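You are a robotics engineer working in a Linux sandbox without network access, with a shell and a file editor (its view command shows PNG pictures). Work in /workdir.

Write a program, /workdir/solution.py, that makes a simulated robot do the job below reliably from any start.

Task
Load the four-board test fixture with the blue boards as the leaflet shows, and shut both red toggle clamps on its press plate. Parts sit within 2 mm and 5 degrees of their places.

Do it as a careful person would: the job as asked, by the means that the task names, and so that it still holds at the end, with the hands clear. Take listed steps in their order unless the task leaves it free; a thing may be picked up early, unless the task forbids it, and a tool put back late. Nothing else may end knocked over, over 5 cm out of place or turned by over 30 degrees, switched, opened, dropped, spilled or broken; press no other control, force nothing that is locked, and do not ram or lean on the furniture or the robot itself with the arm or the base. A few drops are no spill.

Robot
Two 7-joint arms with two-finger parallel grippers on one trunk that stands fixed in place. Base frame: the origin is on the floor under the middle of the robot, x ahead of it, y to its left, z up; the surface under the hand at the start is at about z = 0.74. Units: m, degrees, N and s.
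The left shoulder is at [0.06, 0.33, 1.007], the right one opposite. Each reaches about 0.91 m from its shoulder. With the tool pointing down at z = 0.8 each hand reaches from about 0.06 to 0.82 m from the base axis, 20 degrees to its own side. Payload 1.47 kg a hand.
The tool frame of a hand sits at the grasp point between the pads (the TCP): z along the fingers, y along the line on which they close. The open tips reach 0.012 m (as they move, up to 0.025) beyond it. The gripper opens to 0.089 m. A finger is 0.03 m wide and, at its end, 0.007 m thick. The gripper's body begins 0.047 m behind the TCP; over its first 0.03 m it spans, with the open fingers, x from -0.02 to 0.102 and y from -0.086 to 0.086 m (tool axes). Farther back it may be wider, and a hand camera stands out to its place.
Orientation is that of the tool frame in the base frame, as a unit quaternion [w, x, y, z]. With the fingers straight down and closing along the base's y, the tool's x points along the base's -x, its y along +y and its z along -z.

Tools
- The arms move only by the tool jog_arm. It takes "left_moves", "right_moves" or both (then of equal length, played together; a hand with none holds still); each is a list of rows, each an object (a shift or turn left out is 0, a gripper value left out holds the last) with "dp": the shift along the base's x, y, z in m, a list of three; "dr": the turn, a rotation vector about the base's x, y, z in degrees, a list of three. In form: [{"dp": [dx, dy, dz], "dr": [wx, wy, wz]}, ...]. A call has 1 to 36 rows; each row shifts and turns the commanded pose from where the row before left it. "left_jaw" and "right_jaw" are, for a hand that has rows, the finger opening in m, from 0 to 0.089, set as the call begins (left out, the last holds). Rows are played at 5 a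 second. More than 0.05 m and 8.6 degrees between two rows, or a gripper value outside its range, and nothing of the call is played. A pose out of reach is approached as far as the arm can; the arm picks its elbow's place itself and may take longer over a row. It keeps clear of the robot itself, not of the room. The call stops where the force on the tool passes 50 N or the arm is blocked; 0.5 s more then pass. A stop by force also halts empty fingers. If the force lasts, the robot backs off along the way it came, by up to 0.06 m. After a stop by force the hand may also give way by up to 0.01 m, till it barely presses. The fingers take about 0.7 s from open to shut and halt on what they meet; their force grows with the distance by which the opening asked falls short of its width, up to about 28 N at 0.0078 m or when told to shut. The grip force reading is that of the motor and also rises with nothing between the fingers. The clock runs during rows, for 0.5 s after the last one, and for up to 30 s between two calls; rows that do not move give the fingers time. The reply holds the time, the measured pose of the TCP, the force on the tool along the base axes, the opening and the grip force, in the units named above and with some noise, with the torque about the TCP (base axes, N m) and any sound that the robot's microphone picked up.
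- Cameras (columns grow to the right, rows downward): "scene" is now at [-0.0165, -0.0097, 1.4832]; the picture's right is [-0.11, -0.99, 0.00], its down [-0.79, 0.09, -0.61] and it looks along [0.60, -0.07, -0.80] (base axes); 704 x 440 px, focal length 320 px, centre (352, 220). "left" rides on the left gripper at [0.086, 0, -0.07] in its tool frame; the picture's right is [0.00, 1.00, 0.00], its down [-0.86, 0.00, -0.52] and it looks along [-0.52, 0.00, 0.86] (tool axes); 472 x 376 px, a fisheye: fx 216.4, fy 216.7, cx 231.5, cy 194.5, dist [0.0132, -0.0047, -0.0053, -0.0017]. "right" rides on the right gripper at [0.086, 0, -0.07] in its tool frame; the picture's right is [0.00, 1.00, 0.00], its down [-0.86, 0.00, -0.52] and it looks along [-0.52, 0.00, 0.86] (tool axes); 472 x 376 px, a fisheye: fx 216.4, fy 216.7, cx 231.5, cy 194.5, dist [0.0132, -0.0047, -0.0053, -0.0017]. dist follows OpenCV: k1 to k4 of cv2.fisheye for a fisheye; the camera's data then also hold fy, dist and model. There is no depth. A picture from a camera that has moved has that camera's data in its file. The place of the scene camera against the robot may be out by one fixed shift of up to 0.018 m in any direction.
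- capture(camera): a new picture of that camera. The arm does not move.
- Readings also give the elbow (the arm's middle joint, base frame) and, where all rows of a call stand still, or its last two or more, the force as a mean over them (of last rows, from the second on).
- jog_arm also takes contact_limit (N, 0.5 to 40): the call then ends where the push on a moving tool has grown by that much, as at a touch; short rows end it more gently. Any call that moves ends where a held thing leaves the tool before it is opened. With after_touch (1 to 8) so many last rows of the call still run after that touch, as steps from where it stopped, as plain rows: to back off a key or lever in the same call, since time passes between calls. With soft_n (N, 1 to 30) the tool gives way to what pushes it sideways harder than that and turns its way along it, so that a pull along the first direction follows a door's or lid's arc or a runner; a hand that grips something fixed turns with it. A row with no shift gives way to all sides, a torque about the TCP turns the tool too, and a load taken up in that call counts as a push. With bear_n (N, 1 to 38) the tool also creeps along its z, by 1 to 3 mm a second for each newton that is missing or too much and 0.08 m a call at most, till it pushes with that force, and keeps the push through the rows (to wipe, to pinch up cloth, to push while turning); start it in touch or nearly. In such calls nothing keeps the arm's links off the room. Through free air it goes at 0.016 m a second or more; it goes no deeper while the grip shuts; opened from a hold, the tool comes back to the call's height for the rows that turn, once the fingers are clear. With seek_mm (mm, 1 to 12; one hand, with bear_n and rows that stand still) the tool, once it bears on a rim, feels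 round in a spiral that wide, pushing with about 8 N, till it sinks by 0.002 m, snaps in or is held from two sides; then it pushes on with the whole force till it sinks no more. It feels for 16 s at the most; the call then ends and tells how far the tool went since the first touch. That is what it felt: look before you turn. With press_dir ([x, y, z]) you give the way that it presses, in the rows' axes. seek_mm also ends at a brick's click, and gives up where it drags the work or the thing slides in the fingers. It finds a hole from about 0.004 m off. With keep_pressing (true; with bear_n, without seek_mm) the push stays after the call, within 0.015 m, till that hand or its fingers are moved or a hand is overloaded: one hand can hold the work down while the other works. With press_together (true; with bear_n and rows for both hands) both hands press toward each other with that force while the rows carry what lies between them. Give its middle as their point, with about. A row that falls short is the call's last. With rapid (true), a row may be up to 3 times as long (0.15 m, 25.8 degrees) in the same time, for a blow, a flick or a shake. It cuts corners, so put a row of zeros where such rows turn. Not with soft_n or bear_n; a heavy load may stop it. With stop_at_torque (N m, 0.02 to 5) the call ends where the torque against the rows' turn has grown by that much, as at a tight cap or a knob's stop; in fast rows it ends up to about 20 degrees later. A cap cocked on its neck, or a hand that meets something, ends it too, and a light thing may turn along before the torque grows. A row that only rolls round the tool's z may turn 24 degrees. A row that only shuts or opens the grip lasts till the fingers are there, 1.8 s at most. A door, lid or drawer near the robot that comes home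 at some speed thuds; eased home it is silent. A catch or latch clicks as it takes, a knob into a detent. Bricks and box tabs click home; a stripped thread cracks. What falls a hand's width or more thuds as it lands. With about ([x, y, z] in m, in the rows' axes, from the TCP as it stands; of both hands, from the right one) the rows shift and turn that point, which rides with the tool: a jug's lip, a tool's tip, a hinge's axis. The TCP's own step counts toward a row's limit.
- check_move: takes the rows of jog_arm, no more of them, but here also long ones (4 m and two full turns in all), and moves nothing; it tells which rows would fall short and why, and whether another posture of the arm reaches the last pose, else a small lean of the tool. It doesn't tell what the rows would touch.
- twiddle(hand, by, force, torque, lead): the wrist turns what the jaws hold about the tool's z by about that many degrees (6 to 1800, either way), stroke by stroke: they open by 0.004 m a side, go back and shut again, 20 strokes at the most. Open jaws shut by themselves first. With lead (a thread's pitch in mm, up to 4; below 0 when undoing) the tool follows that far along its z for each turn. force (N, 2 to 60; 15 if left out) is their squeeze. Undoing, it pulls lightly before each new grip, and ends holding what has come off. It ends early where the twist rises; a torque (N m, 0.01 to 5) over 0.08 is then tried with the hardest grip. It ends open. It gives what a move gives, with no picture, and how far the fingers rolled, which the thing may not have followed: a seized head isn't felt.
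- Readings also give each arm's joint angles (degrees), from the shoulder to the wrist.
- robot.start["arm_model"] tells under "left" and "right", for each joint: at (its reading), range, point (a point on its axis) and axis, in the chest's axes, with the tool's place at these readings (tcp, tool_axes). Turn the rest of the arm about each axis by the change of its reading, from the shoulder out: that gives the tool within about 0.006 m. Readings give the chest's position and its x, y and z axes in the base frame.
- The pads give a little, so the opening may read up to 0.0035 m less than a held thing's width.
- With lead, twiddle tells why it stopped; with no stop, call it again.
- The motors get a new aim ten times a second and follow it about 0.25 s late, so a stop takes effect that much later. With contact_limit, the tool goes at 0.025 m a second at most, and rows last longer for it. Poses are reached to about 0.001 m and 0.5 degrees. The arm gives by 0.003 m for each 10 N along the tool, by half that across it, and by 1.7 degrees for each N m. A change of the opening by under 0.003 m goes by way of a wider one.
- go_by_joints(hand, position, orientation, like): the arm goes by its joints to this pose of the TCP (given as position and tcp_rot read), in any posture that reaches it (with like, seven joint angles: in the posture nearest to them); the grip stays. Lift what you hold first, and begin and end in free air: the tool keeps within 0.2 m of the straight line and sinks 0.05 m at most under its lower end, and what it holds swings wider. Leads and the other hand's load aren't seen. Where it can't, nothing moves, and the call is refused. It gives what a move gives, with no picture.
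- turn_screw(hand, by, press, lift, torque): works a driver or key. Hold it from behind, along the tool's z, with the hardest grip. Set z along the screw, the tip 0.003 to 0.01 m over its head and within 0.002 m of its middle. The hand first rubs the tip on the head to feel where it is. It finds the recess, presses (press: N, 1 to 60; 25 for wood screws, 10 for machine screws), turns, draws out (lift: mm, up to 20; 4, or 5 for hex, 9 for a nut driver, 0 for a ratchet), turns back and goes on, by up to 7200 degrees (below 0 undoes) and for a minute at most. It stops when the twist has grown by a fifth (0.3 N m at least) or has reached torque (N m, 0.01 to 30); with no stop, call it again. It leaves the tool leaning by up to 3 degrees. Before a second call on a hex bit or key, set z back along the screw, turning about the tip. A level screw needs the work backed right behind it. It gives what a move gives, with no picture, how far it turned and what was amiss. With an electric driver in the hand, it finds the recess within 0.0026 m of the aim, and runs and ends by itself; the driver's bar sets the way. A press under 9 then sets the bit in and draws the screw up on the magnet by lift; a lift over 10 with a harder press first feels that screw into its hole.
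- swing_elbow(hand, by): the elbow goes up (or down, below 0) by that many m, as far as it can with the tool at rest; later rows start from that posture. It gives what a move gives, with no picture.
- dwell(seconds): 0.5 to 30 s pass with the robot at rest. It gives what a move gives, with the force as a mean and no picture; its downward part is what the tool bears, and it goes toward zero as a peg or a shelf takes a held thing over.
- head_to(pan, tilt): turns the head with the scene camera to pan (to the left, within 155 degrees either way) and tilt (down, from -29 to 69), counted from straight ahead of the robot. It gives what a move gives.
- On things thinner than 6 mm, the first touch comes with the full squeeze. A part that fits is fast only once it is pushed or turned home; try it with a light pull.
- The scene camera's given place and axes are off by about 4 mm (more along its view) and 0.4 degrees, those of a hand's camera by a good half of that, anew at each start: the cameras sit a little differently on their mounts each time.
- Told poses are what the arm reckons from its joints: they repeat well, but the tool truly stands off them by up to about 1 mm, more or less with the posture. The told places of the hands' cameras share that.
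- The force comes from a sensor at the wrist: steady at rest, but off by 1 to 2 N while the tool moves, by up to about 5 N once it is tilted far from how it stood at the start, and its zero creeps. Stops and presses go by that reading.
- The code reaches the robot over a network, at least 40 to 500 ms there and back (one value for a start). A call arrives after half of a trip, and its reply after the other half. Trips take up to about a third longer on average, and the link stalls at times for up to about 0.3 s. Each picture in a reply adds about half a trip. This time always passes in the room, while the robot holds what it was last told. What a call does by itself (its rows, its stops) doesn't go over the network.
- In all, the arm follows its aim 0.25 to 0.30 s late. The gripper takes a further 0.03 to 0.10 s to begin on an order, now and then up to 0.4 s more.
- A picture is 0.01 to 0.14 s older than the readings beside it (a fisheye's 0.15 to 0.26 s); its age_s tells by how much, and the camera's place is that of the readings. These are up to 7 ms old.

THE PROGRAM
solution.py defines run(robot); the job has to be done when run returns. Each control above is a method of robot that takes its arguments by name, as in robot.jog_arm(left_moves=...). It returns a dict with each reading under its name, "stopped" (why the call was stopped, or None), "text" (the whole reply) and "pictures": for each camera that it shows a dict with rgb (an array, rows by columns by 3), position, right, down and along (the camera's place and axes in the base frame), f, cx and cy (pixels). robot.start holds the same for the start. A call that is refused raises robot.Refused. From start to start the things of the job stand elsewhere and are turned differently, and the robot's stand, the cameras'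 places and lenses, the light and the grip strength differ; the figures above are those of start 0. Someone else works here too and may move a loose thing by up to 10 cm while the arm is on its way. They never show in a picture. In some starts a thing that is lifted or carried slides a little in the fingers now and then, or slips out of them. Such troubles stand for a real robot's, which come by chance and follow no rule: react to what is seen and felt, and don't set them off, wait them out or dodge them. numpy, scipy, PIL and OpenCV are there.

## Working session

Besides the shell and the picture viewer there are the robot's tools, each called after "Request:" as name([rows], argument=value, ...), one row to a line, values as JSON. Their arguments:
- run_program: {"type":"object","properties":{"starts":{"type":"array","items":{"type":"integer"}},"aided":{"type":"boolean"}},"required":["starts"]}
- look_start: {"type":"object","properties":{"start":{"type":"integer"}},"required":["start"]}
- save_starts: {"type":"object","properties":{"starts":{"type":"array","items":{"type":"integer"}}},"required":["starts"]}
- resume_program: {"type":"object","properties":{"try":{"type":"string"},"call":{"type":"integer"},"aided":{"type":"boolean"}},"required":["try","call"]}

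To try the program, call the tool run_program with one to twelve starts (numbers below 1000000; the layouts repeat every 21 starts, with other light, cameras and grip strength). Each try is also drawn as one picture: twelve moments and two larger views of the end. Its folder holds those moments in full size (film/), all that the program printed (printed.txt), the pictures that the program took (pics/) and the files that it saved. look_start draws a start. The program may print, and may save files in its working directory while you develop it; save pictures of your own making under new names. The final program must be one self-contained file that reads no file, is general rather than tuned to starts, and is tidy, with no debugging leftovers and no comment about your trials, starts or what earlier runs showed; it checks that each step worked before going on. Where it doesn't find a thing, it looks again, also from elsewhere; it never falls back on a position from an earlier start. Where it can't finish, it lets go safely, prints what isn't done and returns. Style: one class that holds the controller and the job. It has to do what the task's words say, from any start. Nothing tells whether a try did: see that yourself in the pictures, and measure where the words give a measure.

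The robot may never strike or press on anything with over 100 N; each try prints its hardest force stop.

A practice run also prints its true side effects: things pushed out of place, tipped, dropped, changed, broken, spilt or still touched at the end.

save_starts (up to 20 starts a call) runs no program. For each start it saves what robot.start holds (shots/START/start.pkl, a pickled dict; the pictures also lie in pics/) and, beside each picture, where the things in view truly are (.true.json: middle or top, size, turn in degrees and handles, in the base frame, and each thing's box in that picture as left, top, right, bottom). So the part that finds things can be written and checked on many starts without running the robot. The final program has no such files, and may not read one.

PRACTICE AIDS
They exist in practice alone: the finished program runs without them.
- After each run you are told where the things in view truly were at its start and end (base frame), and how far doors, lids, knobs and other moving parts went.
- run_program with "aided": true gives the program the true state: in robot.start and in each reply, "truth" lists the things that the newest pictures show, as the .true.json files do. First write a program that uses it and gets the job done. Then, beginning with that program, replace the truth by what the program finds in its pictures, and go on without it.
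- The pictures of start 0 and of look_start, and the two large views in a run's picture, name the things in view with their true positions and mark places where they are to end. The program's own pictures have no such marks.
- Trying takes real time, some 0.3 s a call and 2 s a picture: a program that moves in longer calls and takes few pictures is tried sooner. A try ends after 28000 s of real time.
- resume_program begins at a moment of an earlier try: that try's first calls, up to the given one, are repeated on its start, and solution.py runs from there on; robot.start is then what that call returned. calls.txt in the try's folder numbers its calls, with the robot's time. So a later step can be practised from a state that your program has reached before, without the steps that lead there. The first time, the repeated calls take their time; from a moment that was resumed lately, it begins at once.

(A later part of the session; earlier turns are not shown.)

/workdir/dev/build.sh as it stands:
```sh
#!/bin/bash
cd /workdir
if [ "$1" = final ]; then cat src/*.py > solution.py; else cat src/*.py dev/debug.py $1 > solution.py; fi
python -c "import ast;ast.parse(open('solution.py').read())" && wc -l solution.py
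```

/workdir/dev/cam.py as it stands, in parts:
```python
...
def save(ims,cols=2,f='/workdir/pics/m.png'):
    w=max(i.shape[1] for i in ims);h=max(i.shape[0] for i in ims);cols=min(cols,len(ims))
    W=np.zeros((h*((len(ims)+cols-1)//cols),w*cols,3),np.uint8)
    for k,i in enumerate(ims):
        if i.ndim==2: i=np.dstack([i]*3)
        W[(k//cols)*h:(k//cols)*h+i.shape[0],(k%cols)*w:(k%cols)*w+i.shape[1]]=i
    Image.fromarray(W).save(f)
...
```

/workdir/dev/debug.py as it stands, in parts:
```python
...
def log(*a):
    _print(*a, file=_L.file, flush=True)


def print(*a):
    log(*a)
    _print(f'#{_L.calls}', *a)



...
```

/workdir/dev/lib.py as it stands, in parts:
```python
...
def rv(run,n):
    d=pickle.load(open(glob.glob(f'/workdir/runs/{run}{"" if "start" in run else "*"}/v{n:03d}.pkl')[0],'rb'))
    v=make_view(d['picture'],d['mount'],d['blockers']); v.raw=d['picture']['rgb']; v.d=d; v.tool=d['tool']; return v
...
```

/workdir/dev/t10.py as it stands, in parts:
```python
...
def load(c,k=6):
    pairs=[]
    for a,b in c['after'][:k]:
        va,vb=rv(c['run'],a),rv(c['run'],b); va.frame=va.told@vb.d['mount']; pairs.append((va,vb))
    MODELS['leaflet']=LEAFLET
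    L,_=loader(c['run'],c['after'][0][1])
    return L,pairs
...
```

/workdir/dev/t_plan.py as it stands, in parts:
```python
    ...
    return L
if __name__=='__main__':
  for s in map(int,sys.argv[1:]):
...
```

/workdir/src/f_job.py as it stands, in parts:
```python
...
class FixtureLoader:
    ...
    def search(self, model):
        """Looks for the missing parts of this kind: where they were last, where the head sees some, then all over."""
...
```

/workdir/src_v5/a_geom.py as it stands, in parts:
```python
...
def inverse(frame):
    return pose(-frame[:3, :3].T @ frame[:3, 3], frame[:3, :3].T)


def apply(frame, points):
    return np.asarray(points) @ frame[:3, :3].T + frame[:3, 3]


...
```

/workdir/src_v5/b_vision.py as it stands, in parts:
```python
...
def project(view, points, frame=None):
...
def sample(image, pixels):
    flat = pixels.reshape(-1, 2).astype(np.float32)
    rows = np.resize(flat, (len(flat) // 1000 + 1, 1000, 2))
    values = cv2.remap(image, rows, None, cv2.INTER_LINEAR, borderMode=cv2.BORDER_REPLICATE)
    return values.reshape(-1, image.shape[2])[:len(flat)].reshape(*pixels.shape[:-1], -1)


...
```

Request:
run_program(starts=[0,1,2,3,4,5,6,7], aided=true)

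```text
start 0: the program ran to its end; ended at 3398 s after 540 calls; force stops 0; side effects: none; picture: runs/025_start0/film.png
truly, at the start (base frame, m): guide post middle [0.758, -0.325, 0.78], turned 90.0 degrees; guide post middle [0.758, -0.375, 0.78], turned 90.0 degrees; probe nest middle [0.572, 0.298, 0.752], turned 142.0 degrees; timer board middle [0.369, -0.109, 0.749], turned -90.0 degrees; timer board middle [0.356, -0.209, 0.749], turned -170.0 degrees; timer board middle [0.349, -0.004, 0.749], turned 110.0 degrees; timer board middle [0.474, -0.047, 0.757], turned -132.0 degrees; press plate middle [0.579, -0.439, 0.772], turned -96.0 degrees; first clamp bar middle [0.638, 0.088, 0.871], turned to 88.0 degrees (shut 0.0, open 88.0); first toggle clamp middle [0.638, 0.127, 0.854], turned to 58.0 degrees (shut 0.0, open 58.0); second clamp bar middle [0.638, -0.188, 0.871], turned to 88.0 degrees (shut 0.0, open 88.0); second toggle clamp middle [0.638, -0.227, 0.854], turned to 58.0 degrees (shut 0.0, open 58.0)
truly, at the end (base frame, m): guide post middle [0.758, -0.325, 0.78], turned 90.0 degrees; guide post middle [0.758, -0.375, 0.78], turned 90.0 degrees; probe nest middle [0.638, -0.05, 0.794], turned -90.0 degrees; timer board middle [0.568, 0.195, 0.752], turned -15.0 degrees; timer board middle [0.607, -0.102, 0.802], turned -90.0 degrees; timer board middle [0.606, 0.002, 0.802], turned -90.0 degrees; timer board middle [0.668, 0.002, 0.802], turned -90.0 degrees; press plate middle [0.579, -0.439, 0.772], turned -96.0 degrees; second toggle clamp middle [0.638, -0.227, 0.854], turned to 58.0 degrees (shut 0.0, open 58.0); second clamp bar middle [0.638, -0.188, 0.871], turned to 88.0 degrees (shut 0.0, open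 88.0); first toggle clamp middle [0.638, 0.127, 0.854], turned to 58.0 degrees (shut 0.0, open 58.0); first clamp bar middle [0.638, 0.088, 0.871], turned to 88.0 degrees (shut 0.0, open 88.0)
truly, parts that move: first clamp bar turns from 0 (shut) to 88 (open) degrees: 88 at the start, 88 to 88 on the way, 88 at the end; first toggle clamp turns from 0 (shut) to 58 (open) degrees: 58 at the start, 58 to 58 on the way, 58 at the end; second clamp bar turns from 0 (shut) to 88 (open) degrees: 88 at the start, 88 to 88 on the way, 88 at the end; second toggle clamp turns from 0 (shut) to 58 (open) degrees: 58 at the start, 58 to 58 on the way, 58 at the end
#49 DROP [ 45.7 -93.2  47.4] yaw 50.24 lean 0.04
#49 Trouble: injected drop.
#51 NOTED [  -1.6 -163.1  -33. ] yaw -42.30 lean 11.54
#77 DROP [ -82.4 -100.    45.2] yaw 54.11 lean 0.36
#77 Trouble: injected drop.
#79 NOTED [  47.3 -116.7  -29.8] yaw 89.54 lean 16.12
#98 NOTED [ -64.5 -118.3  -36.5] yaw 9.27 lean 12.63
#98 Trouble: the board is no longer where it was.
#109 DROP [-182.5  -60.9   44.4] yaw 53.82 lean 0.29
#109 Trouble: injected drop.
#159 Trouble: a board was not found.
#211 Trouble: a board was not found.
#283 Trouble: a board was not found.
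#341 Trouble: a board was not found.
#385 NOTED [-240.4  -70.   -25.1] yaw -105.66 lean 142.25
#404 Trouble: the board is no longer where it was.
#538 Trouble: a board was not found.
#540 Not done: board not in place; press plate not in place; left clamp not shut; right clamp not shut
#540 cpu 3630.275582892

start 1: the program ran to its end; ended at 4865 s after 739 calls; force stops 0; side effects: none; picture: runs/025_start1/film.png
truly, at the start (base frame, m): guide post middle [0.758, -0.275, 0.78], turned 90.0 degrees; guide post middle [0.758, -0.325, 0.78], turned 90.0 degrees; probe nest middle [0.525, 0.39, 0.752], turned 158.0 degrees; timer board middle [0.564, 0.221, 0.749], turned -91.0 degrees; timer board middle [0.358, -0.006, 0.749], turned 8.0 degrees; timer board middle [0.649, 0.233, 0.749], turned -17.0 degrees; timer board middle [0.496, -0.04, 0.758], turned -130.0 degrees; press plate middle [0.502, -0.337, 0.772], turned -152.0 degrees; first clamp bar middle [0.638, 0.138, 0.871], turned to 88.0 degrees (shut 0.0, open 88.0); first toggle clamp middle [0.638, 0.178, 0.854], turned to 58.0 degrees (shut 0.0, open 58.0); second clamp bar middle [0.638, -0.138, 0.871], turned to 88.0 degrees (shut 0.0, open 88.0); second toggle clamp middle [0.638, -0.177, 0.854], turned to 58.0 degrees (shut 0.0, open 58.0)
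truly, at the end (base frame, m): guide post middle [0.758, -0.275, 0.78], turned 90.0 degrees; guide post middle [0.758, -0.325, 0.78], turned 90.0 degrees; probe nest middle [0.638, 0.0, 0.794], turned -90.0 degrees; timer board middle [0.58, 0.279, 0.752], turned -116.0 degrees; timer board middle [0.668, 0.052, 0.802], turned -90.0 degrees; timer board middle [0.438, 0.201, 0.749], turned 89.0 degrees; timer board middle [0.607, -0.052, 0.802], turned -90.0 degrees; press plate middle [0.502, -0.337, 0.772], turned -152.0 degrees; second toggle clamp middle [0.638, -0.177, 0.854], turned to 58.0 degrees (shut 0.0, open 58.0); first toggle clamp middle [0.638, 0.178, 0.854], turned to 58.0 degrees (shut 0.0, open 58.0); second clamp bar middle [0.638, -0.138, 0.871], turned to 88.0 degrees (shut 0.0, open 88.0); first clamp bar middle [0.638, 0.138, 0.871], turned to 88.0 degrees (shut 0.0, open 88.0)
truly, parts that move: first clamp bar turns from 0 (shut) to 88 (open) degrees: 88 at the start, 88 to 88 on the way, 88 at the end; first toggle clamp turns from 0 (shut) to 58 (open) degrees: 58 at the start, 58 to 58 on the way, 58 at the end; second clamp bar turns from 0 (shut) to 88 (open) degrees: 88 at the start, 88 to 88 on the way, 88 at the end; second toggle clamp turns from 0 (shut) to 58 (open) degrees: 58 at the start, 58 to 58 on the way, 58 at the end
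#50 DROP [-105.2  -91.2   41. ] yaw -52.61 lean 0.04
#50 Trouble: injected drop.
#52 NOTED [ -87.3 -113.   -22. ] yaw -120.08 lean 27.76
#78 DROP [-170.8  -68.    43.5] yaw 84.40 lean 0.18
#78 Trouble: injected drop.
#137 Trouble: a board was not found.
#197 NOTED [-281.   -62.7  -23.3] yaw -26.36 lean 141.00
#231 DROP [-128.5  -96.    44. ] yaw -40.92 lean 0.36
#231 Trouble: injected drop.
#315 Trouble: a board was not found.
#407 Trouble: a board was not found.
#466 Trouble: a board was not found.
#572 Trouble: a board was not found.
#666 Trouble: a board was not found.
#738 Trouble: a board was not found.
#739 Not done: board not in place; press plate not in place; left clamp not shut; right clamp not shut
#739 cpu 4893.926696131

start 2: the program ran to its end; ended at 3410 s after 544 calls; force stops 0; side effects: none; picture: runs/025_start2/film.png
truly, at the start (base frame, m): guide post middle [0.808, -0.325, 0.78], turned 90.0 degrees; guide post middle [0.808, -0.375, 0.78], turned 90.0 degrees; probe nest middle [0.59, 0.299, 0.752], turned -6.0 degrees; timer board middle [0.432, 0.156, 0.749], turned 12.0 degrees; timer board middle [0.496, 0.055, 0.754], turned 59.0 degrees; timer board middle [0.734, -0.294, 0.749], turned 21.0 degrees; timer board middle [0.428, -0.067, 0.749], turned -7.0 degrees; press plate middle [0.537, -0.403, 0.772], turned 58.0 degrees; first clamp bar middle [0.688, 0.088, 0.871], turned to 88.0 degrees (shut 0.0, open 88.0); first toggle clamp middle [0.688, 0.128, 0.854], turned to 58.0 degrees (shut 0.0, open 58.0)
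truly, at the end (base frame, m): guide post middle [0.808, -0.325, 0.78], turned 90.0 degrees; guide post middle [0.808, -0.375, 0.78], turned 90.0 degrees; probe nest middle [0.689, -0.05, 0.794], turned -90.0 degrees; timer board middle [0.657, 0.002, 0.802], turned -90.0 degrees; timer board middle [0.658, -0.102, 0.802], turned -90.0 degrees; timer board middle [0.384, -0.038, 0.749], turned 167.0 degrees; timer board middle [0.385, -0.075, 0.752], turned -99.0 degrees; press plate middle [0.537, -0.403, 0.772], turned 58.0 degrees; second toggle clamp middle [0.688, -0.227, 0.854], turned to 58.0 degrees (shut 0.0, open 58.0); second clamp bar middle [0.688, -0.188, 0.871], turned to 88.0 degrees (shut 0.0, open 88.0)
truly, parts that move: first clamp bar turns from 0 (shut) to 88 (open) degrees: 88 at the start, 88 to 88 on the way, 88 at the end; first toggle clamp turns from 0 (shut) to 58 (open) degrees: 58 at the start, 58 to 58 on the way, 58 at the end; second toggle clamp turns from 0 (shut) to 58 (open) degrees: 58 at the start, 58 to 58 on the way, 58 at the end; second clamp bar turns from 0 (shut) to 88 (open) degrees: 88 at the start, 88 to 88 on the way, 88 at the end
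#54 DROP [-57.7 -94.4  43.3] yaw -20.65 lean 0.27
#54 Trouble: injected drop.
#91 Trouble: a board was not found.
#118 NOTED [-102.6 -190.3  -30. ] yaw 150.70 lean 34.47
#144 DROP [ -3.2 -92.6  38. ] yaw 86.66 lean 0.18
#144 Trouble: injected drop.
#152 NOTED [  -8.  -143.3  -17.2] yaw -72.40 lean 154.03
#156 Trouble: the board is no longer where it was.
#227 NOTED [ -68.6 -107.9  -23.2] yaw -3.75 lean 167.87
#259 Trouble: the board slipped out of the fingers.
#310 Trouble: a board was not found.
#373 Trouble: a board was not found.
#440 Trouble: a board was not found.
#493 Trouble: a board was not found.
#523 NOTED [ -69.  -111.7  -32.4] yaw -0.35 lean 140.42
#542 Trouble: the board slipped out of the fingers.
#544 Not done: board not in place; press plate not in place; left clamp not shut; right clamp not shut
#544 cpu 3754.697682954

start 3: the program ran to its end; ended at 3613 s after 869 calls; force stops 0; side effects: none; picture: runs/025_start3/film.png
truly, at the start (base frame, m): guide post middle [0.758, -0.325, 0.78], turned 90.0 degrees; guide post middle [0.758, -0.375, 0.78], turned 90.0 degrees; probe nest middle [0.558, 0.302, 0.752], turned 18.0 degrees; timer board middle [0.493, 0.047, 0.758], turned -89.0 degrees; timer board middle [0.4, -0.263, 0.749], turned -28.0 degrees; timer board middle [0.404, -0.103, 0.749], turned -155.0 degrees; timer board middle [0.381, 0.043, 0.749], turned 40.0 degrees; press plate middle [0.58, -0.431, 0.772], turned -75.0 degrees; second clamp bar middle [0.638, -0.188, 0.871], turned to 88.0 degrees (shut 0.0, open 88.0); second toggle clamp middle [0.638, -0.227, 0.854], turned to 58.0 degrees (shut 0.0, open 58.0); first clamp bar middle [0.638, 0.088, 0.871], turned to 88.0 degrees (shut 0.0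, open 88.0); first toggle clamp middle [0.638, 0.128, 0.854], turned to 58.0 degrees (shut 0.0, open 58.0)
truly, at the end (base frame, m): guide post middle [0.758, -0.325, 0.78], turned 90.0 degrees; guide post middle [0.758, -0.375, 0.78], turned 90.0 degrees; probe nest middle [0.637, -0.05, 0.794], turned -90.0 degrees; timer board middle [0.606, 0.002, 0.802], turned -90.0 degrees; timer board middle [0.424, 0.097, 0.749], turned -57.0 degrees; timer board middle [0.526, -0.063, 0.751], turned -93.0 degrees; timer board middle [0.606, -0.101, 0.802], turned -90.0 degrees; press plate middle [0.58, -0.431, 0.772], turned -75.0 degrees; second toggle clamp middle [0.638, -0.227, 0.854], turned to 58.0 degrees (shut 0.0, open 58.0); second clamp bar middle [0.638, -0.188, 0.871], turned to 88.0 degrees (shut 0.0, open 88.0); first toggle clamp middle [0.638, 0.128, 0.854], turned to 58.0 degrees (shut 0.0, open 58.0); first clamp bar middle [0.638, 0.088, 0.871], turned to 88.0 degrees (shut 0.0, open 88.0)
truly, parts that move: second clamp bar turns from 0 (shut) to 88 (open) degrees: 88 at the start, 88 to 88 on the way, 88 at the end; second toggle clamp turns from 0 (shut) to 58 (open) degrees: 58 at the start, 58 to 58 on the way, 58 at the end; first clamp bar turns from 0 (shut) to 88 (open) degrees: 88 at the start, 88 to 88 on the way, 88 at the end; first toggle clamp turns from 0 (shut) to 58 (open) degrees: 58 at the start, 58 to 58 on the way, 58 at the end
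#31 Trouble: the probe nest slipped out of the fingers.
#49 Trouble: the probe nest was not seen to sit right.
#79 DROP [-86.  -98.9  42.1] yaw 41.73 lean 0.15
#79 Trouble: injected drop.
#81 NOTED [ -80.5 -119.   -36.5] yaw 4.01 lean 14.00
#105 DROP [ -6.  -91.4  35.7] yaw 30.87 lean 0.03
#105 Trouble: injected drop.
#167 NOTED [  13.6 -109.7  -22.9] yaw -2.93 lean 166.28
#197 DROP [-142.8  -91.4   47.4] yaw -80.20 lean 0.12
#197 Trouble: injected drop.
#256 Trouble: a board was not found.
#366 Trouble: a board was not found.
#439 Trouble: a board was not found.
#819 Trouble: a board was not found.
#868 Trouble: a board was not found.
#869 Not done: board not in place; press plate not in place; left clamp not shut; right clamp not shut
#869 cpu 3175.942622034

start 4: the program ran to its end; ended at 3460 s after 534 calls; force stops 0; side effects: none; picture: runs/025_start4/film.png
truly, at the start (base frame, m): guide post middle [0.758, -0.325, 0.78], turned 90.0 degrees; guide post middle [0.758, -0.375, 0.78], turned 90.0 degrees; probe nest middle [0.588, 0.299, 0.752], turned 147.0 degrees; timer board middle [0.489, 0.007, 0.758], turned -92.0 degrees; timer board middle [0.318, -0.091, 0.749], turned -91.0 degrees; timer board middle [0.482, -0.079, 0.758], turned -15.0 degrees; timer board middle [0.668, -0.293, 0.749], turned 10.0 degrees; press plate middle [0.597, -0.453, 0.772], turned 170.0 degrees; second clamp bar middle [0.638, -0.188, 0.871], turned to 88.0 degrees (shut 0.0, open 88.0); first clamp bar middle [0.638, 0.088, 0.871], turned to 88.0 degrees (shut 0.0, open 88.0); second toggle clamp middle [0.638, -0.227, 0.854], turned to 58.0 degrees (shut 0.0, open 58.0); first toggle clamp middle [0.638, 0.128, 0.854], turned to 58.0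 degrees (shut 0.0, open 58.0)
truly, at the end (base frame, m): guide post middle [0.758, -0.325, 0.78], turned 90.0 degrees; guide post middle [0.758, -0.375, 0.78], turned 90.0 degrees; probe nest middle [0.638, -0.05, 0.794], turned -90.0 degrees; timer board middle [0.488, 0.011, 0.758], turned -93.0 degrees; timer board middle [0.455, -0.04, 0.75], turned -171.0 degrees; timer board middle [0.607, -0.102, 0.802], turned -90.0 degrees; timer board middle [0.536, -0.23, 0.749], turned 168.0 degrees; press plate middle [0.597, -0.453, 0.772], turned 170.0 degrees; second toggle clamp middle [0.638, -0.227, 0.854], turned to 58.0 degrees (shut 0.0, open 58.0); second clamp bar middle [0.638, -0.188, 0.871], turned to 88.0 degrees (shut 0.0, open 88.0); first toggle clamp middle [0.638, 0.128, 0.854], turned to 58.0 degrees (shut 0.0, open 58.0); first clamp bar middle [0.638, 0.088, 0.871], turned to 88.0 degrees (shut 0.0, open 88.0)
truly, parts that move: second clamp bar turns from 0 (shut) to 88 (open) degrees: 88 at the start, 88 to 88 on the way, 88 at the end; first clamp bar turns from 0 (shut) to 88 (open) degrees: 88 at the start, 88 to 88 on the way, 88 at the end; second toggle clamp turns from 0 (shut) to 58 (open) degrees: 58 at the start, 58 to 58 on the way, 58 at the end; first toggle clamp turns from 0 (shut) to 58 (open) degrees: 58 at the start, 58 to 58 on the way, 58 at the end
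#50 DROP [ -1.9 -94.5  40. ] yaw -13.93 lean 0.11
#50 Trouble: injected drop.
#52 NOTED [ -59.3 -149.5  -28.1] yaw -2.58 lean 27.40
#56 NOTED [  28.6 -157.6  -33.7] yaw 84.28 lean 13.22
#56 Trouble: the board is no longer where it was.
#80 Trouble: the board slipped out of the fingers.
#139 Trouble: a board was not found.
#180 Trouble: a board was not found.
#313 Trouble: a board was not found.
#362 Trouble: a board was not found.
#438 Trouble: a board was not found.
#478 Trouble: a board was not found.
#532 Trouble: a board was not found.
#534 Not done: board not in place; press plate not in place; left clamp not shut; right clamp not shut
#534 cpu 4054.928382716

start 5: the program ran to its end; ended at 3718 s after 549 calls; force stops 0; side effects: none; picture: runs/025_start5/film.png
truly, at the start (base frame, m): guide post middle [0.808, -0.325, 0.78], turned 90.0 degrees; guide post middle [0.808, -0.375, 0.78], turned 90.0 degrees; probe nest middle [0.638, 0.334, 0.752], turned 131.0 degrees; timer board middle [0.458, -0.075, 0.749], turned 83.0 degrees; timer board middle [0.428, 0.061, 0.749], turned -18.0 degrees; timer board middle [0.55, -0.09, 0.758], turned -179.0 degrees; timer board middle [0.454, -0.224, 0.749], turned 144.0 degrees; press plate middle [0.608, -0.401, 0.772], turned 159.0 degrees; second clamp bar middle [0.688, -0.188, 0.871], turned to 88.0 degrees (shut 0.0, open 88.0); second toggle clamp middle [0.688, -0.227, 0.854], turned to 58.0 degrees (shut 0.0, open 58.0); first clamp bar middle [0.688, 0.088, 0.871], turned to 88.0 degrees (shut 0.0, open 88.0); first toggle clamp middle [0.688, 0.128, 0.854], turned to 58.0 degrees (shut 0.0, open 58.0)
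truly, at the end (base frame, m): guide post middle [0.808, -0.325, 0.78], turned 90.0 degrees; guide post middle [0.808, -0.375, 0.78], turned 90.0 degrees; probe nest middle [0.688, -0.05, 0.794], turned -90.0 degrees; timer board middle [0.493, -0.039, 0.749], turned -103.0 degrees; timer board middle [0.657, 0.002, 0.802], turned -90.0 degrees; timer board middle [0.543, 0.023, 0.755], turned -91.0 degrees; timer board middle [0.454, -0.224, 0.749], turned 144.0 degrees; press plate middle [0.608, -0.401, 0.772], turned 159.0 degrees; second toggle clamp middle [0.688, -0.227, 0.854], turned to 58.0 degrees (shut 0.0, open 58.0); second clamp bar middle [0.688, -0.188, 0.871], turned to 88.0 degrees (shut 0.0, open 88.0)
truly, parts that move: second clamp bar turns from 0 (shut) to 88 (open) degrees: 88 at the start, 88 to 88 on the way, 88 at the end; second toggle clamp turns from 0 (shut) to 58 (open) degrees: 58 at the start, 58 to 58 on the way, 58 at the end; first clamp bar turns from 0 (shut) to 88 (open) degrees: 88 at the start, 88 to 88 on the way, 88 at the end; first toggle clamp turns from 0 (shut) to 58 (open) degrees: 58 at the start, 58 to 58 on the way, 58 at the end
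#54 DROP [-100.7  -98.6   45.5] yaw 19.69 lean 0.09
#54 Trouble: injected drop.
#62 NOTED [ -72.4 -148.8  -20.4] yaw -0.73 lean 152.20
#87 DROP [ 33.5 -90.3  39.9] yaw 76.68 lean 0.14
#87 Trouble: injected drop.
#169 Trouble: a board was not found.
#206 Trouble: a board was not found.
#243 Trouble: a board was not found.
#288 Trouble: a board was not found.
#336 Trouble: a board was not found.
#429 Trouble: a board was not found.
#490 Trouble: a board was not found.
#548 Trouble: a board was not found.
#549 Not done: board not in place; press plate not in place; left clamp not shut; right clamp not shut
#549 cpu 4628.491157507

start 6: the program ran to its end; ended at 2222 s after 468 calls; force stops 0; side effects: none; picture: runs/025_start6/film.png
truly, at the start (base frame, m): guide post middle [0.808, -0.325, 0.78], turned 90.0 degrees; guide post middle [0.808, -0.375, 0.78], turned 90.0 degrees; probe nest middle [0.661, 0.3, 0.752], turned -42.0 degrees; timer board middle [0.456, 0.066, 0.749], turned -20.0 degrees; timer board middle [0.561, -0.108, 0.757], turned -111.0 degrees; timer board middle [0.44, -0.066, 0.749], turned -161.0 degrees; timer board middle [0.506, -0.236, 0.754], turned -173.0 degrees; press plate middle [0.535, -0.384, 0.772], turned 7.0 degrees; second clamp bar middle [0.688, -0.188, 0.871], turned to 88.0 degrees (shut 0.0, open 88.0); second toggle clamp middle [0.688, -0.227, 0.854], turned to 58.0 degrees (shut 0.0, open 58.0); first clamp bar middle [0.688, 0.088, 0.871], turned to 88.0 degrees (shut 0.0, open 88.0); first toggle clamp middle [0.688, 0.128, 0.854], turned to 58.0 degrees (shut 0.0, open 58.0)
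truly, at the end (base frame, m): guide post middle [0.808, -0.325, 0.78], turned 90.0 degrees; guide post middle [0.808, -0.375, 0.78], turned 90.0 degrees; probe nest middle [0.688, -0.05, 0.794], turned -90.0 degrees; timer board middle [0.516, 0.042, 0.755], turned -119.0 degrees; timer board middle [0.656, -0.102, 0.802], turned -90.0 degrees; timer board middle [0.657, 0.002, 0.802], turned -90.0 degrees; timer board middle [0.578, 0.027, 0.752], turned 86.0 degrees; press plate middle [0.535, -0.384, 0.772], turned 7.0 degrees; second toggle clamp middle [0.688, -0.227, 0.854], turned to 58.0 degrees (shut 0.0, open 58.0); second clamp bar middle [0.688, -0.188, 0.871], turned to 88.0 degrees (shut 0.0, open 88.0)
truly, parts that move: second clamp bar turns from 0 (shut) to 88 (open) degrees: 88 at the start, 88 to 88 on the way, 88 at the end; second toggle clamp turns from 0 (shut) to 58 (open) degrees: 58 at the start, 58 to 58 on the way, 58 at the end; first clamp bar turns from 0 (shut) to 88 (open) degrees: 88 at the start, 88 to 88 on the way, 88 at the end; first toggle clamp turns from 0 (shut) to 58 (open) degrees: 58 at the start, 58 to 58 on the way, 58 at the end
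#48 DROP [-69.7 -99.3  46.6] yaw -28.94 lean 0.53
#48 Trouble: injected drop.
#56 NOTED [ -94.9 -177.   -22.3] yaw -28.83 lean 131.69
#81 DROP [-106.8 -100.8   35.6] yaw -71.58 lean 0.16
#81 Trouble: injected drop.
#107 NOTED [ -76.  -105.1  -24. ] yaw -3.74 lean 143.09
#126 Trouble: the board is no longer where it was.
#135 NOTED [ -95.2 -177.4  -21.6] yaw 151.40 lean 131.46
#140 Trouble: the board is no longer where it was.
#203 Trouble: a board was not found.
#325 NOTED [ -76.8 -105.6  -24. ] yaw -3.84 lean 143.31
#329 Trouble: the board is no longer where it was.
#337 NOTED [ -95.2 -177.3  -21.4] yaw -28.88 lean 131.36
#341 Trouble: the board is no longer where it was.
#382 NOTED [ -76.1 -105.2  -23.8] yaw -3.73 lean 143.15
#386 Trouble: the board is no longer where it was.
#395 NOTED [ -95.  -177.3  -21.7] yaw 151.04 lean 131.79
#400 Trouble: the board is no longer where it was.
#467 Trouble: a board was not found.
#468 Not done: board not in place; press plate not in place; left clamp not shut; right clamp not shut
#468 cpu 1747.780090614

start 7: the program ran to its end; ended at 3021 s after 500 calls; force stops 0; side effects: none; picture: runs/025_start7/film.png
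truly, at the start (base frame, m): guide post middle [0.758, -0.325, 0.78], turned 90.0 degrees; guide post middle [0.758, -0.375, 0.78], turned 90.0 degrees; probe nest middle [0.669, 0.321, 0.752], turned -173.0 degrees; timer board middle [0.346, -0.063, 0.749], turned -176.0 degrees; timer board middle [0.382, 0.027, 0.749], turned 108.0 degrees; timer board middle [0.491, -0.078, 0.758], turned 32.0 degrees; timer board middle [0.404, -0.16, 0.749], turned -86.0 degrees; press plate middle [0.548, -0.435, 0.772], turned -157.0 degrees; second clamp bar middle [0.638, -0.188, 0.871], turned to 88.0 degrees (shut 0.0, open 88.0); second toggle clamp middle [0.638, -0.227, 0.854], turned to 58.0 degrees (shut 0.0, open 58.0); first toggle clamp middle [0.638, 0.128, 0.854], turned to 58.0 degrees (shut 0.0, open 58.0); first clamp bar middle [0.638, 0.088, 0.871], turned to 88.0 degrees (shut 0.0, open 88.0)
truly, at the end (base frame, m): guide post middle [0.758, -0.325, 0.78], turned 90.0 degrees; guide post middle [0.758, -0.375, 0.78], turned 90.0 degrees; probe nest middle [0.638, -0.051, 0.794], turned -90.0 degrees; timer board middle [0.607, 0.001, 0.802], turned -90.0 degrees; timer board middle [0.608, -0.103, 0.802], turned -90.0 degrees; timer board middle [0.445, -0.011, 0.749], turned -62.0 degrees; timer board middle [0.53, -0.098, 0.753], turned -91.0 degrees; press plate middle [0.548, -0.435, 0.772], turned -157.0 degrees; second toggle clamp middle [0.638, -0.227, 0.854], turned to 58.0 degrees (shut 0.0, open 58.0); second clamp bar middle [0.638, -0.188, 0.871], turned to 88.0 degrees (shut 0.0, open 88.0); first toggle clamp middle [0.638, 0.128, 0.854], turned to 58.0 degrees (shut 0.0, open 58.0); first clamp bar middle [0.638, 0.088, 0.871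], turned to 88.0 degrees (shut 0.0, open 88.0)
truly, parts that move: second clamp bar turns from 0 (shut) to 88 (open) degrees: 88 at the start, 88 to 88 on the way, 88 at the end; second toggle clamp turns from 0 (shut) to 58 (open) degrees: 58 at the start, 58 to 58 on the way, 58 at the end; first toggle clamp turns from 0 (shut) to 58 (open) degrees: 58 at the start, 58 to 58 on the way, 58 at the end; first clamp bar turns from 0 (shut) to 88 (open) degrees: 88 at the start, 88 to 88 on the way, 88 at the end
#49 DROP [-86.2 -97.4  39.2] yaw 65.10 lean 0.10
#49 Trouble: injected drop.
#51 NOTED [ -92.2 -119.7  -33.8] yaw 90.48 lean 16.51
#75 DROP [-44.2 -95.9  38.4] yaw -10.71 lean 0.12
#75 Trouble: injected drop.
#157 Trouble: a board was not found.
#185 NOTED [ -94.9 -117.4  -25.5] yaw 90.20 lean 19.07
#211 DROP [ 47.4 -98.3  47.4] yaw -38.30 lean 0.09
#211 Trouble: injected drop.
#213 NOTED [  47.6 -110.5  -38.6] yaw -1.19 lean 12.79
#219 Trouble: the board is no longer where it was.
#271 Trouble: a board was not found.
#330 Trouble: a board was not found.
#405 Trouble: a board was not found.
#450 Trouble: a board was not found.
#499 Trouble: a board was not found.
#500 Not done: board not in place; press plate not in place; left clamp not shut; right clamp not shut
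#500 cpu 3237.607564321
```

```bash
cd /workdir && dev/build.sh final && cat > dev/t55.py <<'E'
exec(open('/workdir/dev/lib.py').read())
import re
for s in range(8):
    run=f'025_start{s}'
    lines=open(f'runs/{run}/log.txt').read().split('\n')
    last=0; state=None; seen=set()
    for l in lines:
        m=re.search(r'picture v(\d+) (\w+)',l)
        if l.startswith('Trouble: inj') or 'slipped' in l or 'no longer' in l: state=l[9:30]
        if m and state:
            n=int(m.group(1)); d=pickle.load(open(f'runs/{run}/v{n:03d}.pkl','rb'))
            known=[f for nm,f,st in d['things'] if nm=='board']
            for t in d['truth'] or []:
                if 'board' in t['name'] and 'rack' not in t['name']:
                    c=np.array(t['centre'])
                    if all(np.linalg.norm(apply(f,(0,0,0.0086))-c)>0.012 for f in known):
                        print(s,n,state,np.round(apply(inverse(d['fixture']),c)*1e3),'yaw',t['yaw']+90,'tilt',t['tilt'],t.get('box'))
            state=None
print(t)
E
python dev/t55.py
```

```text
1926 solution.py
0 17 injected drop. [  44. -121.  -19.] yaw 90.0 tilt 18 None
0 25 injected drop. [  45. -119.  -19.] yaw 90.0 tilt 18 None
0 25 injected drop. [ -65. -116.  -27.] yaw 10.0 tilt 13 None
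0 36 injected drop. [-245.  -69.  -30.] yaw 75.0 tilt 141 None
0 151 the board is no longe [-246.  -70.  -30.] yaw 75.0 tilt 141 None
1 17 injected drop. [ -88. -118.  -10.] yaw 239.0 tilt 31 None
1 25 injected drop. [-279.  -59.  -30.] yaw -26.0 tilt 141 None
1 77 injected drop. [-201. -200.  -33.] yaw 179.0 tilt 180 None
2 19 injected drop. [ -68. -110.  -32.] yaw -2.0 tilt 167 None
2 52 injected drop. [  -8. -140.  -25.] yaw -72.0 tilt 153 None
2 52 injected drop. [ -67. -111.  -32.] yaw -3.0 tilt 168 None
2 58 the board is no longe [ -67. -111.  -32.] yaw -3.0 tilt 168 None
2 88 the board slipped out [   2. -299.  -33.] yaw 270.0 tilt 180 None
3 27 injected drop. [ -81. -116.  -27.] yaw 4.0 tilt 14 None
3 35 injected drop. [  13. -112.  -31.] yaw -3.0 tilt 167 None
3 60 injected drop. [-147. -214.  -33.] yaw 33.0 tilt 180 None
4 17 injected drop. [  -8. -183.  -32.] yaw -88.0 tilt 172 None
4 20 the board is no longe [  -8. -183.  -32.] yaw -88.0 tilt 172 None
4 27 the board slipped out [  -9. -183.  -32.] yaw -81.0 tilt 172 None
4 27 the board slipped out [ 181. -102.  -33.] yaw 258.0 tilt 180 None
5 19 injected drop. [ -73. -145.  -27.] yaw -1.0 tilt 151 None
5 30 injected drop. [ -11. -195.  -33.] yaw -13.0 tilt 180 None
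6 17 injected drop. [ -92. -172.  -27.] yaw -29.0 tilt 131 None
6 28 injected drop. [ -78. -110.  -30.] yaw 176.0 tilt 141 None
6 46 the board is no longe [ -93. -172.  -27.] yaw -29.0 tilt 131 None
6 52 the board is no longe [ -78. -110.  -30.] yaw 176.0 tilt 141 None
6 90 the board is no longe [ -93. -172.  -27.] yaw -29.0 tilt 131 None
6 96 the board is no longe [ -78. -110.  -30.] yaw 176.0 tilt 141 None
6 116 the board is no longe [ -93. -172.  -27.] yaw -29.0 tilt 131 None
6 122 the board is no longe [ -78. -110.  -30.] yaw 176.0 tilt 141 None
7 17 injected drop. [ -94. -120.  -19.] yaw 90.0 tilt 18 None
7 25 injected drop. [ -35. -201.  -30.] yaw 29.0 tilt 141 None
7 68 injected drop. [ -39. -192.  -33.] yaw 28.0 tilt 180 None
7 68 injected drop. [  48. -107.  -29.] yaw -1.0 tilt 13 None
7 71 the board is no longe [ -40. -192.  -33.] yaw 28.0 tilt 180 None
{'name': 'leaflet', 'centre': [0.848, -0.074, 0.873], 'size': [0.42, 0.193, 0.265], 'yaw': -95.0, 'tilt': 0, 'foot_top_z': [0.74, 1.005]}
```

```bash
cd /workdir && cat > dev/t56.py <<'E'
exec(open('/workdir/dev/lib.py').read())
CASES=[(0,36,(-245,-69,-30)),(1,25,(-279,-59,-30)),(1,77,(-201,-200,-33)),(2,19,(-68,-110,-32)),(2,88,(2,-299,-33)),(3,35,(13,-112,-31)),(3,60,(-147,-214,-33)),(4,17,(-8,-183,-32)),(4,27,(181,-102,-33)),(5,30,(-11,-195,-33)),(7,25,(-35,-201,-30)),(7,71,(-40,-192,-33))]
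if __name__=='__main__':
  ims=[]
  for s,n0,c in CASES:
    for n in (n0,n0+1,n0+3):
        v=rv(f'025_start{s}',n); P=apply(v.d['fixture'],np.array(c)/1e3); p=project(v,P[None])[0].astype(int)
        im=np.pad(np.asarray(v.raw),((400,400),(400,400),(0,0))); p=np.clip(p,-300,800)
        im=cv2.resize(im[p[1]+355:p[1]+445,p[0]+355:p[0]+445],(250,250),interpolation=cv2.INTER_CUBIC)
        col=sample(v.rgb,project(v,P[None]))[0]
        cv2.putText(im,f'{s}/{n} '+' '.join('%.2f'%x for x in col),(3,15),0,.5,(255,0,0),1); ims.append(im)
  save(ims,6)
E
python dev/t56.py
```

```text
(no output)
```

View /workdir/pics/m.png

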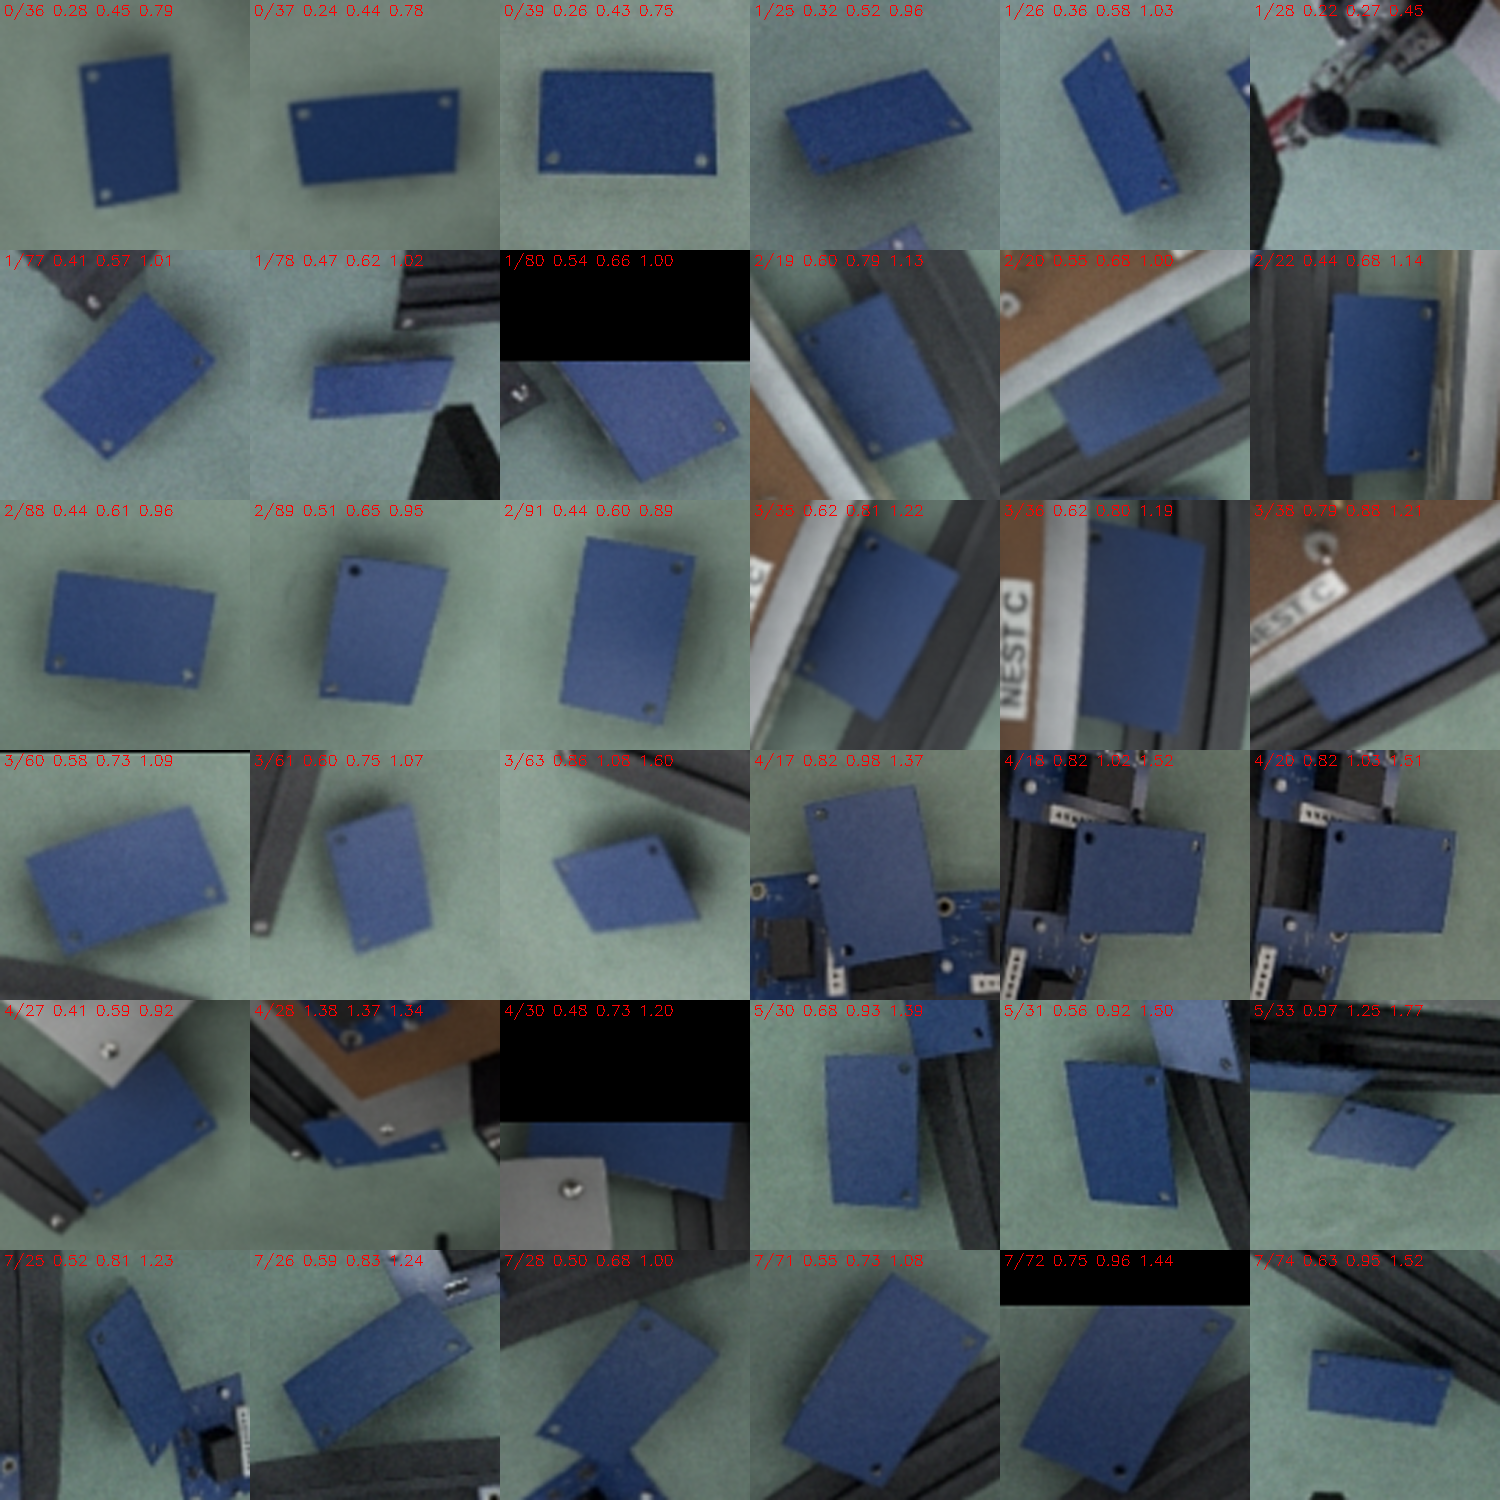

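```bash
cd /workdir && for a in "1 77" "3 60" "2 88" "0 36"; do set -- $a; echo "== $a"; grep -A14 "picture v$2 " runs/025_start$1/log.txt | grep "fit board" | cut -c1-85; done; grep -B3 -A3 "no longer" runs/025_start6/log.txt | head -24 | cut -c1-150
```

```text
== 1 77
      fit board v[77] q0.42 n82 [438.2 201.5 751.8] yaw -91.56 lean 3.10 moved [ 3.5 
      fit board v[77] q0.00 n0 [685.  22. 740.] yaw 0.00 lean 0.00 moved [-24. -24.  
      fit board v[77] q0.43 n83 [438.2 201.5 752. ] yaw -91.64 lean 5.70 moved [1.8 1
      fit board v[77] q0.44 n85 [438.1 201.9 750.5] yaw -91.71 lean 6.26 moved [ 4.8 
      fit board v[77] q0.42 n82 [438.3 201.  753.3] yaw -91.67 lean 2.71 moved [ 2.6 
      fit board v[77] q1.00 n88 [438.3 201.2 754.1] yaw 88.33 lean 175.59 moved [-2.1
      fit board v[77] q1.00 n88 [438.4 200.7 756. ] yaw 88.34 lean 179.15 moved [ -5.
      fit board v[77] q1.00 n88 [438.5 200.5 756.5] yaw 88.34 lean 179.33 moved [-2.7
      fit board v[77] q1.00 n88 [438.5 200.5 756.5] yaw 88.34 lean 179.33 moved [ -5.
      fit board v[77] q1.00 n88 [438.5 200.5 756.5] yaw 88.34 lean 179.31 moved [-2.6
      fit board v[77] q0.00 n0 [557.9 271.4 796.7] yaw -92.38 lean 65.00 moved [ 48.6
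      fit board v[77] q0.41 n32 [555.1 248.  817.8] yaw -119.76 lean 79.26 moved [ 46
      fit board v[77] q0.61 n28 [553.6 245.9 820.4] yaw -119.19 lean 78.54 moved [13.
      fit board v[77] q0.92 n69 [573.4 275.6 764.9] yaw -117.20 lean 138.01 moved [ 1
== 3 60
      fit board v[60] q0.43 n84 [424.3  96.2 753.5] yaw -57.17 lean 2.35 moved [ 0.9 
      fit board v[60] q0.44 n85 [424.3  96.1 753. ] yaw -57.31 lean 5.85 moved [ 0.2 
      fit board v[60] q0.43 n84 [424.4  96.2 754.2] yaw -57.05 lean 1.60 moved [ 1.2 
      fit board v[60] q0.43 n84 [424.4  96.1 754. ] yaw -57.09 lean 2.18 moved [1.  0
      fit board v[60] q1.00 n88 [424.4  96.1 756.2] yaw -57.05 lean 178.72 moved [  0
      fit board v[60] q1.00 n88 [424.4  96.1 756.5] yaw -57.00 lean 178.57 moved [  2
      fit board v[60] q1.00 n88 [424.4  96.1 756.5] yaw -57.00 lean 178.56 moved [ 1.
      fit board v[60] q1.00 n88 [424.4  96.1 756.6] yaw -57.00 lean 178.49 moved [  2
      fit board v[60] q1.00 n88 [424.4  96.1 756.5] yaw -57.01 lean 178.57 moved [ 1.
      fit board v[60] q0.34 n66 [521.  -55.1 772.2] yaw 89.18 lean 7.69 moved [13.1  
      fit board v[60] q0.39 n75 [525.7 -58.8 765.1] yaw 87.01 lean 16.80 moved [ 6.3 
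      fit board v[60] q0.35 n67 [520.2 -53.4 775.4] yaw 89.25 lean 9.29 moved [11.6 1
      fit board v[60] q0.83 n73 [530.6 -69.  747.9] yaw -94.03 lean 169.55 moved [ 1.
      fit board v[60] q0.00 n0 [535.  -79.1 729.9] yaw -89.10 lean 169.55 moved [0. 0
== 2 88
      fit board v[88] q0.39 n76 [389.  -51.9 753.2] yaw -0.11 lean 2.95 moved [-2.   
      fit board v[88] q0.00 n0 [ 709. -152.  740.] yaw 0.00 lean 0.00 moved [-24. -24
      fit board v[88] q0.00 n0 [706. -17. 740.] yaw 0.00 lean 0.00 moved [-24. -24.  
      fit board v[88] q0.41 n79 [389.  -51.9 753.3] yaw -0.14 lean 5.25 moved [-0.8  
      fit board v[88] q0.43 n83 [389.5 -52.2 749.8] yaw 0.36 lean 11.62 moved [-3.3  
      fit board v[88] q0.39 n76 [388.7 -51.7 754.3] yaw -0.11 lean 1.94 moved [-2.1  
      fit board v[88] q1.00 n88 [388.8 -51.8 755. ] yaw 179.96 lean 176.35 moved [  1
      fit board v[88] q1.00 n88 [388.6 -51.6 756.6] yaw 179.80 lean 179.27 moved [  3
      fit board v[88] q1.00 n88 [388.5 -51.6 756.9] yaw 179.78 lean 179.71 moved [ 1.
      fit board v[88] q1.00 n88 [388.5 -51.6 756.9] yaw 179.78 lean 179.71 moved [  4
      fit board v[88] q1.00 n88 [388.5 -51.6 757. ] yaw 179.78 lean 179.75 moved [ 1.
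== 0 36
      fit board v[36] q0.41 n79 [565.8 195.4 749.1] yaw 167.71 lean 13.49 moved [-1.4
      fit board v[36] q0.42 n82 [565.5 197.  745.7] yaw 170.74 lean 32.52 moved [-0.1
      fit board v[36] q0.42 n81 [565.6 196.1 747.6] yaw 168.11 lean 17.30 moved [-1.4
      fit board v[36] q0.42 n81 [565.7 195.5 748.9] yaw 167.82 lean 16.89 moved [-1.2
      fit board v[36] q1.00 n88 [566.1 190.6 757.8] yaw -15.67 lean 139.10 moved [  5
      fit board v[36] q1.00 n88 [566.  191.4 756.2] yaw -15.07 lean 140.02 moved [  5
      fit board v[36] q1.00 n88 [566.  191.7 755.6] yaw -14.87 lean 140.39 moved [ 2.
      fit board v[36] q1.00 n88 [566.  191.5 755.9] yaw -14.98 lean 140.18 moved [  5
      fit board v[36] q1.00 n88 [566.  191.6 755.9] yaw -14.96 lean 140.22 moved [ 2.
      fit board v[36] q1.00 n36 [535.2  18.8 768.7] yaw 69.49 lean 70.46 moved [ 24. 
      fit board v[36] q1.00 n36 [533.3  18.  763. ] yaw 71.73 lean 69.99 moved [12.  
      fit board v[36] q1.00 n36 [533.   17.8 762.1] yaw 72.34 lean 69.87 moved [ 6.8 
      fit board v[36] q0.78 n61 [526.7  21.  767.6] yaw 113.95 lean 140.20 moved [-16
      fit board v[36] q0.77 n60 [527.6  21.5 769.7] yaw 114.67 lean 139.33 moved [ -8
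      off [0.2 0.1 0.1] [ 0. -0. -0.]
  #126 picture v45 left
      fit board v[45] q0.21 n3 [516.7  39.4 759. ] yaw 63.96 lean 131.89 moved [-2.3  4.7  6.5] [ 0.2  0.  -0. ]
Trouble: the board is no longer where it was.
== search board (call 126)
  #127 t476.2 jog l r17 {'left_jaw': 0.089} -> [ 340.   349.8 1059.5] w88.4 F[-0.1, -0.5, 0.0] j[  1 -39  -3 136  -2  84  -2]
      off [ 0.  -0.2 -0.5] [ 0.1 -0.  -0.1]
--
  #140 picture v51 right
      fit board v[51] q0.42 n57 [581.8  26.4 762.3] yaw 86.19 lean 142.28 moved [ 1.1 -3.7 -2.6] [ 0.8 -0.   0.2]
      fit board v[51] q0.00 n0 [646.   23.8 740. ] yaw 100.00 lean 0.00 moved [-11.3 -22.4   0. ] [0. 0. 0.]
Trouble: the board is no longer where it was.
== search board (call 140)
  #141 t547.0 jog r r13 {'right_jaw': 0.089} -> [585.5  24.  935.9] w88.8 F[0.0, 0.1, -0.1] j[  16   37   27   74  -16   72 -112]
      off [-0.  -0.1 -0.4] [-0.1 -0.2  0.1]
--
      off [ 1.1  0.3 -1.1] [0.1 0.2 0.2]
  #329 picture v89 right
      fit board v[89] q0.42 n11 [509.7  52.4 759.8] yaw -117.54 lean 131.55 moved [-6.5  3.6 -3.3] [-0.1 -1.3  0. ]
Trouble: the board is no longer where it was.
== search board (call 329)
  #330 t1330.8 jog r r14 {'right_jaw': 0.089} -> [441.7 -10.1 912.1] w88.8 F[0.3, -0.4, 0.2] j[ 37  -4   2 145   0   9  91]
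      off [ 0.3 -0.2 -0.6] [ 0.1 -0.1 -0.4]
--
```

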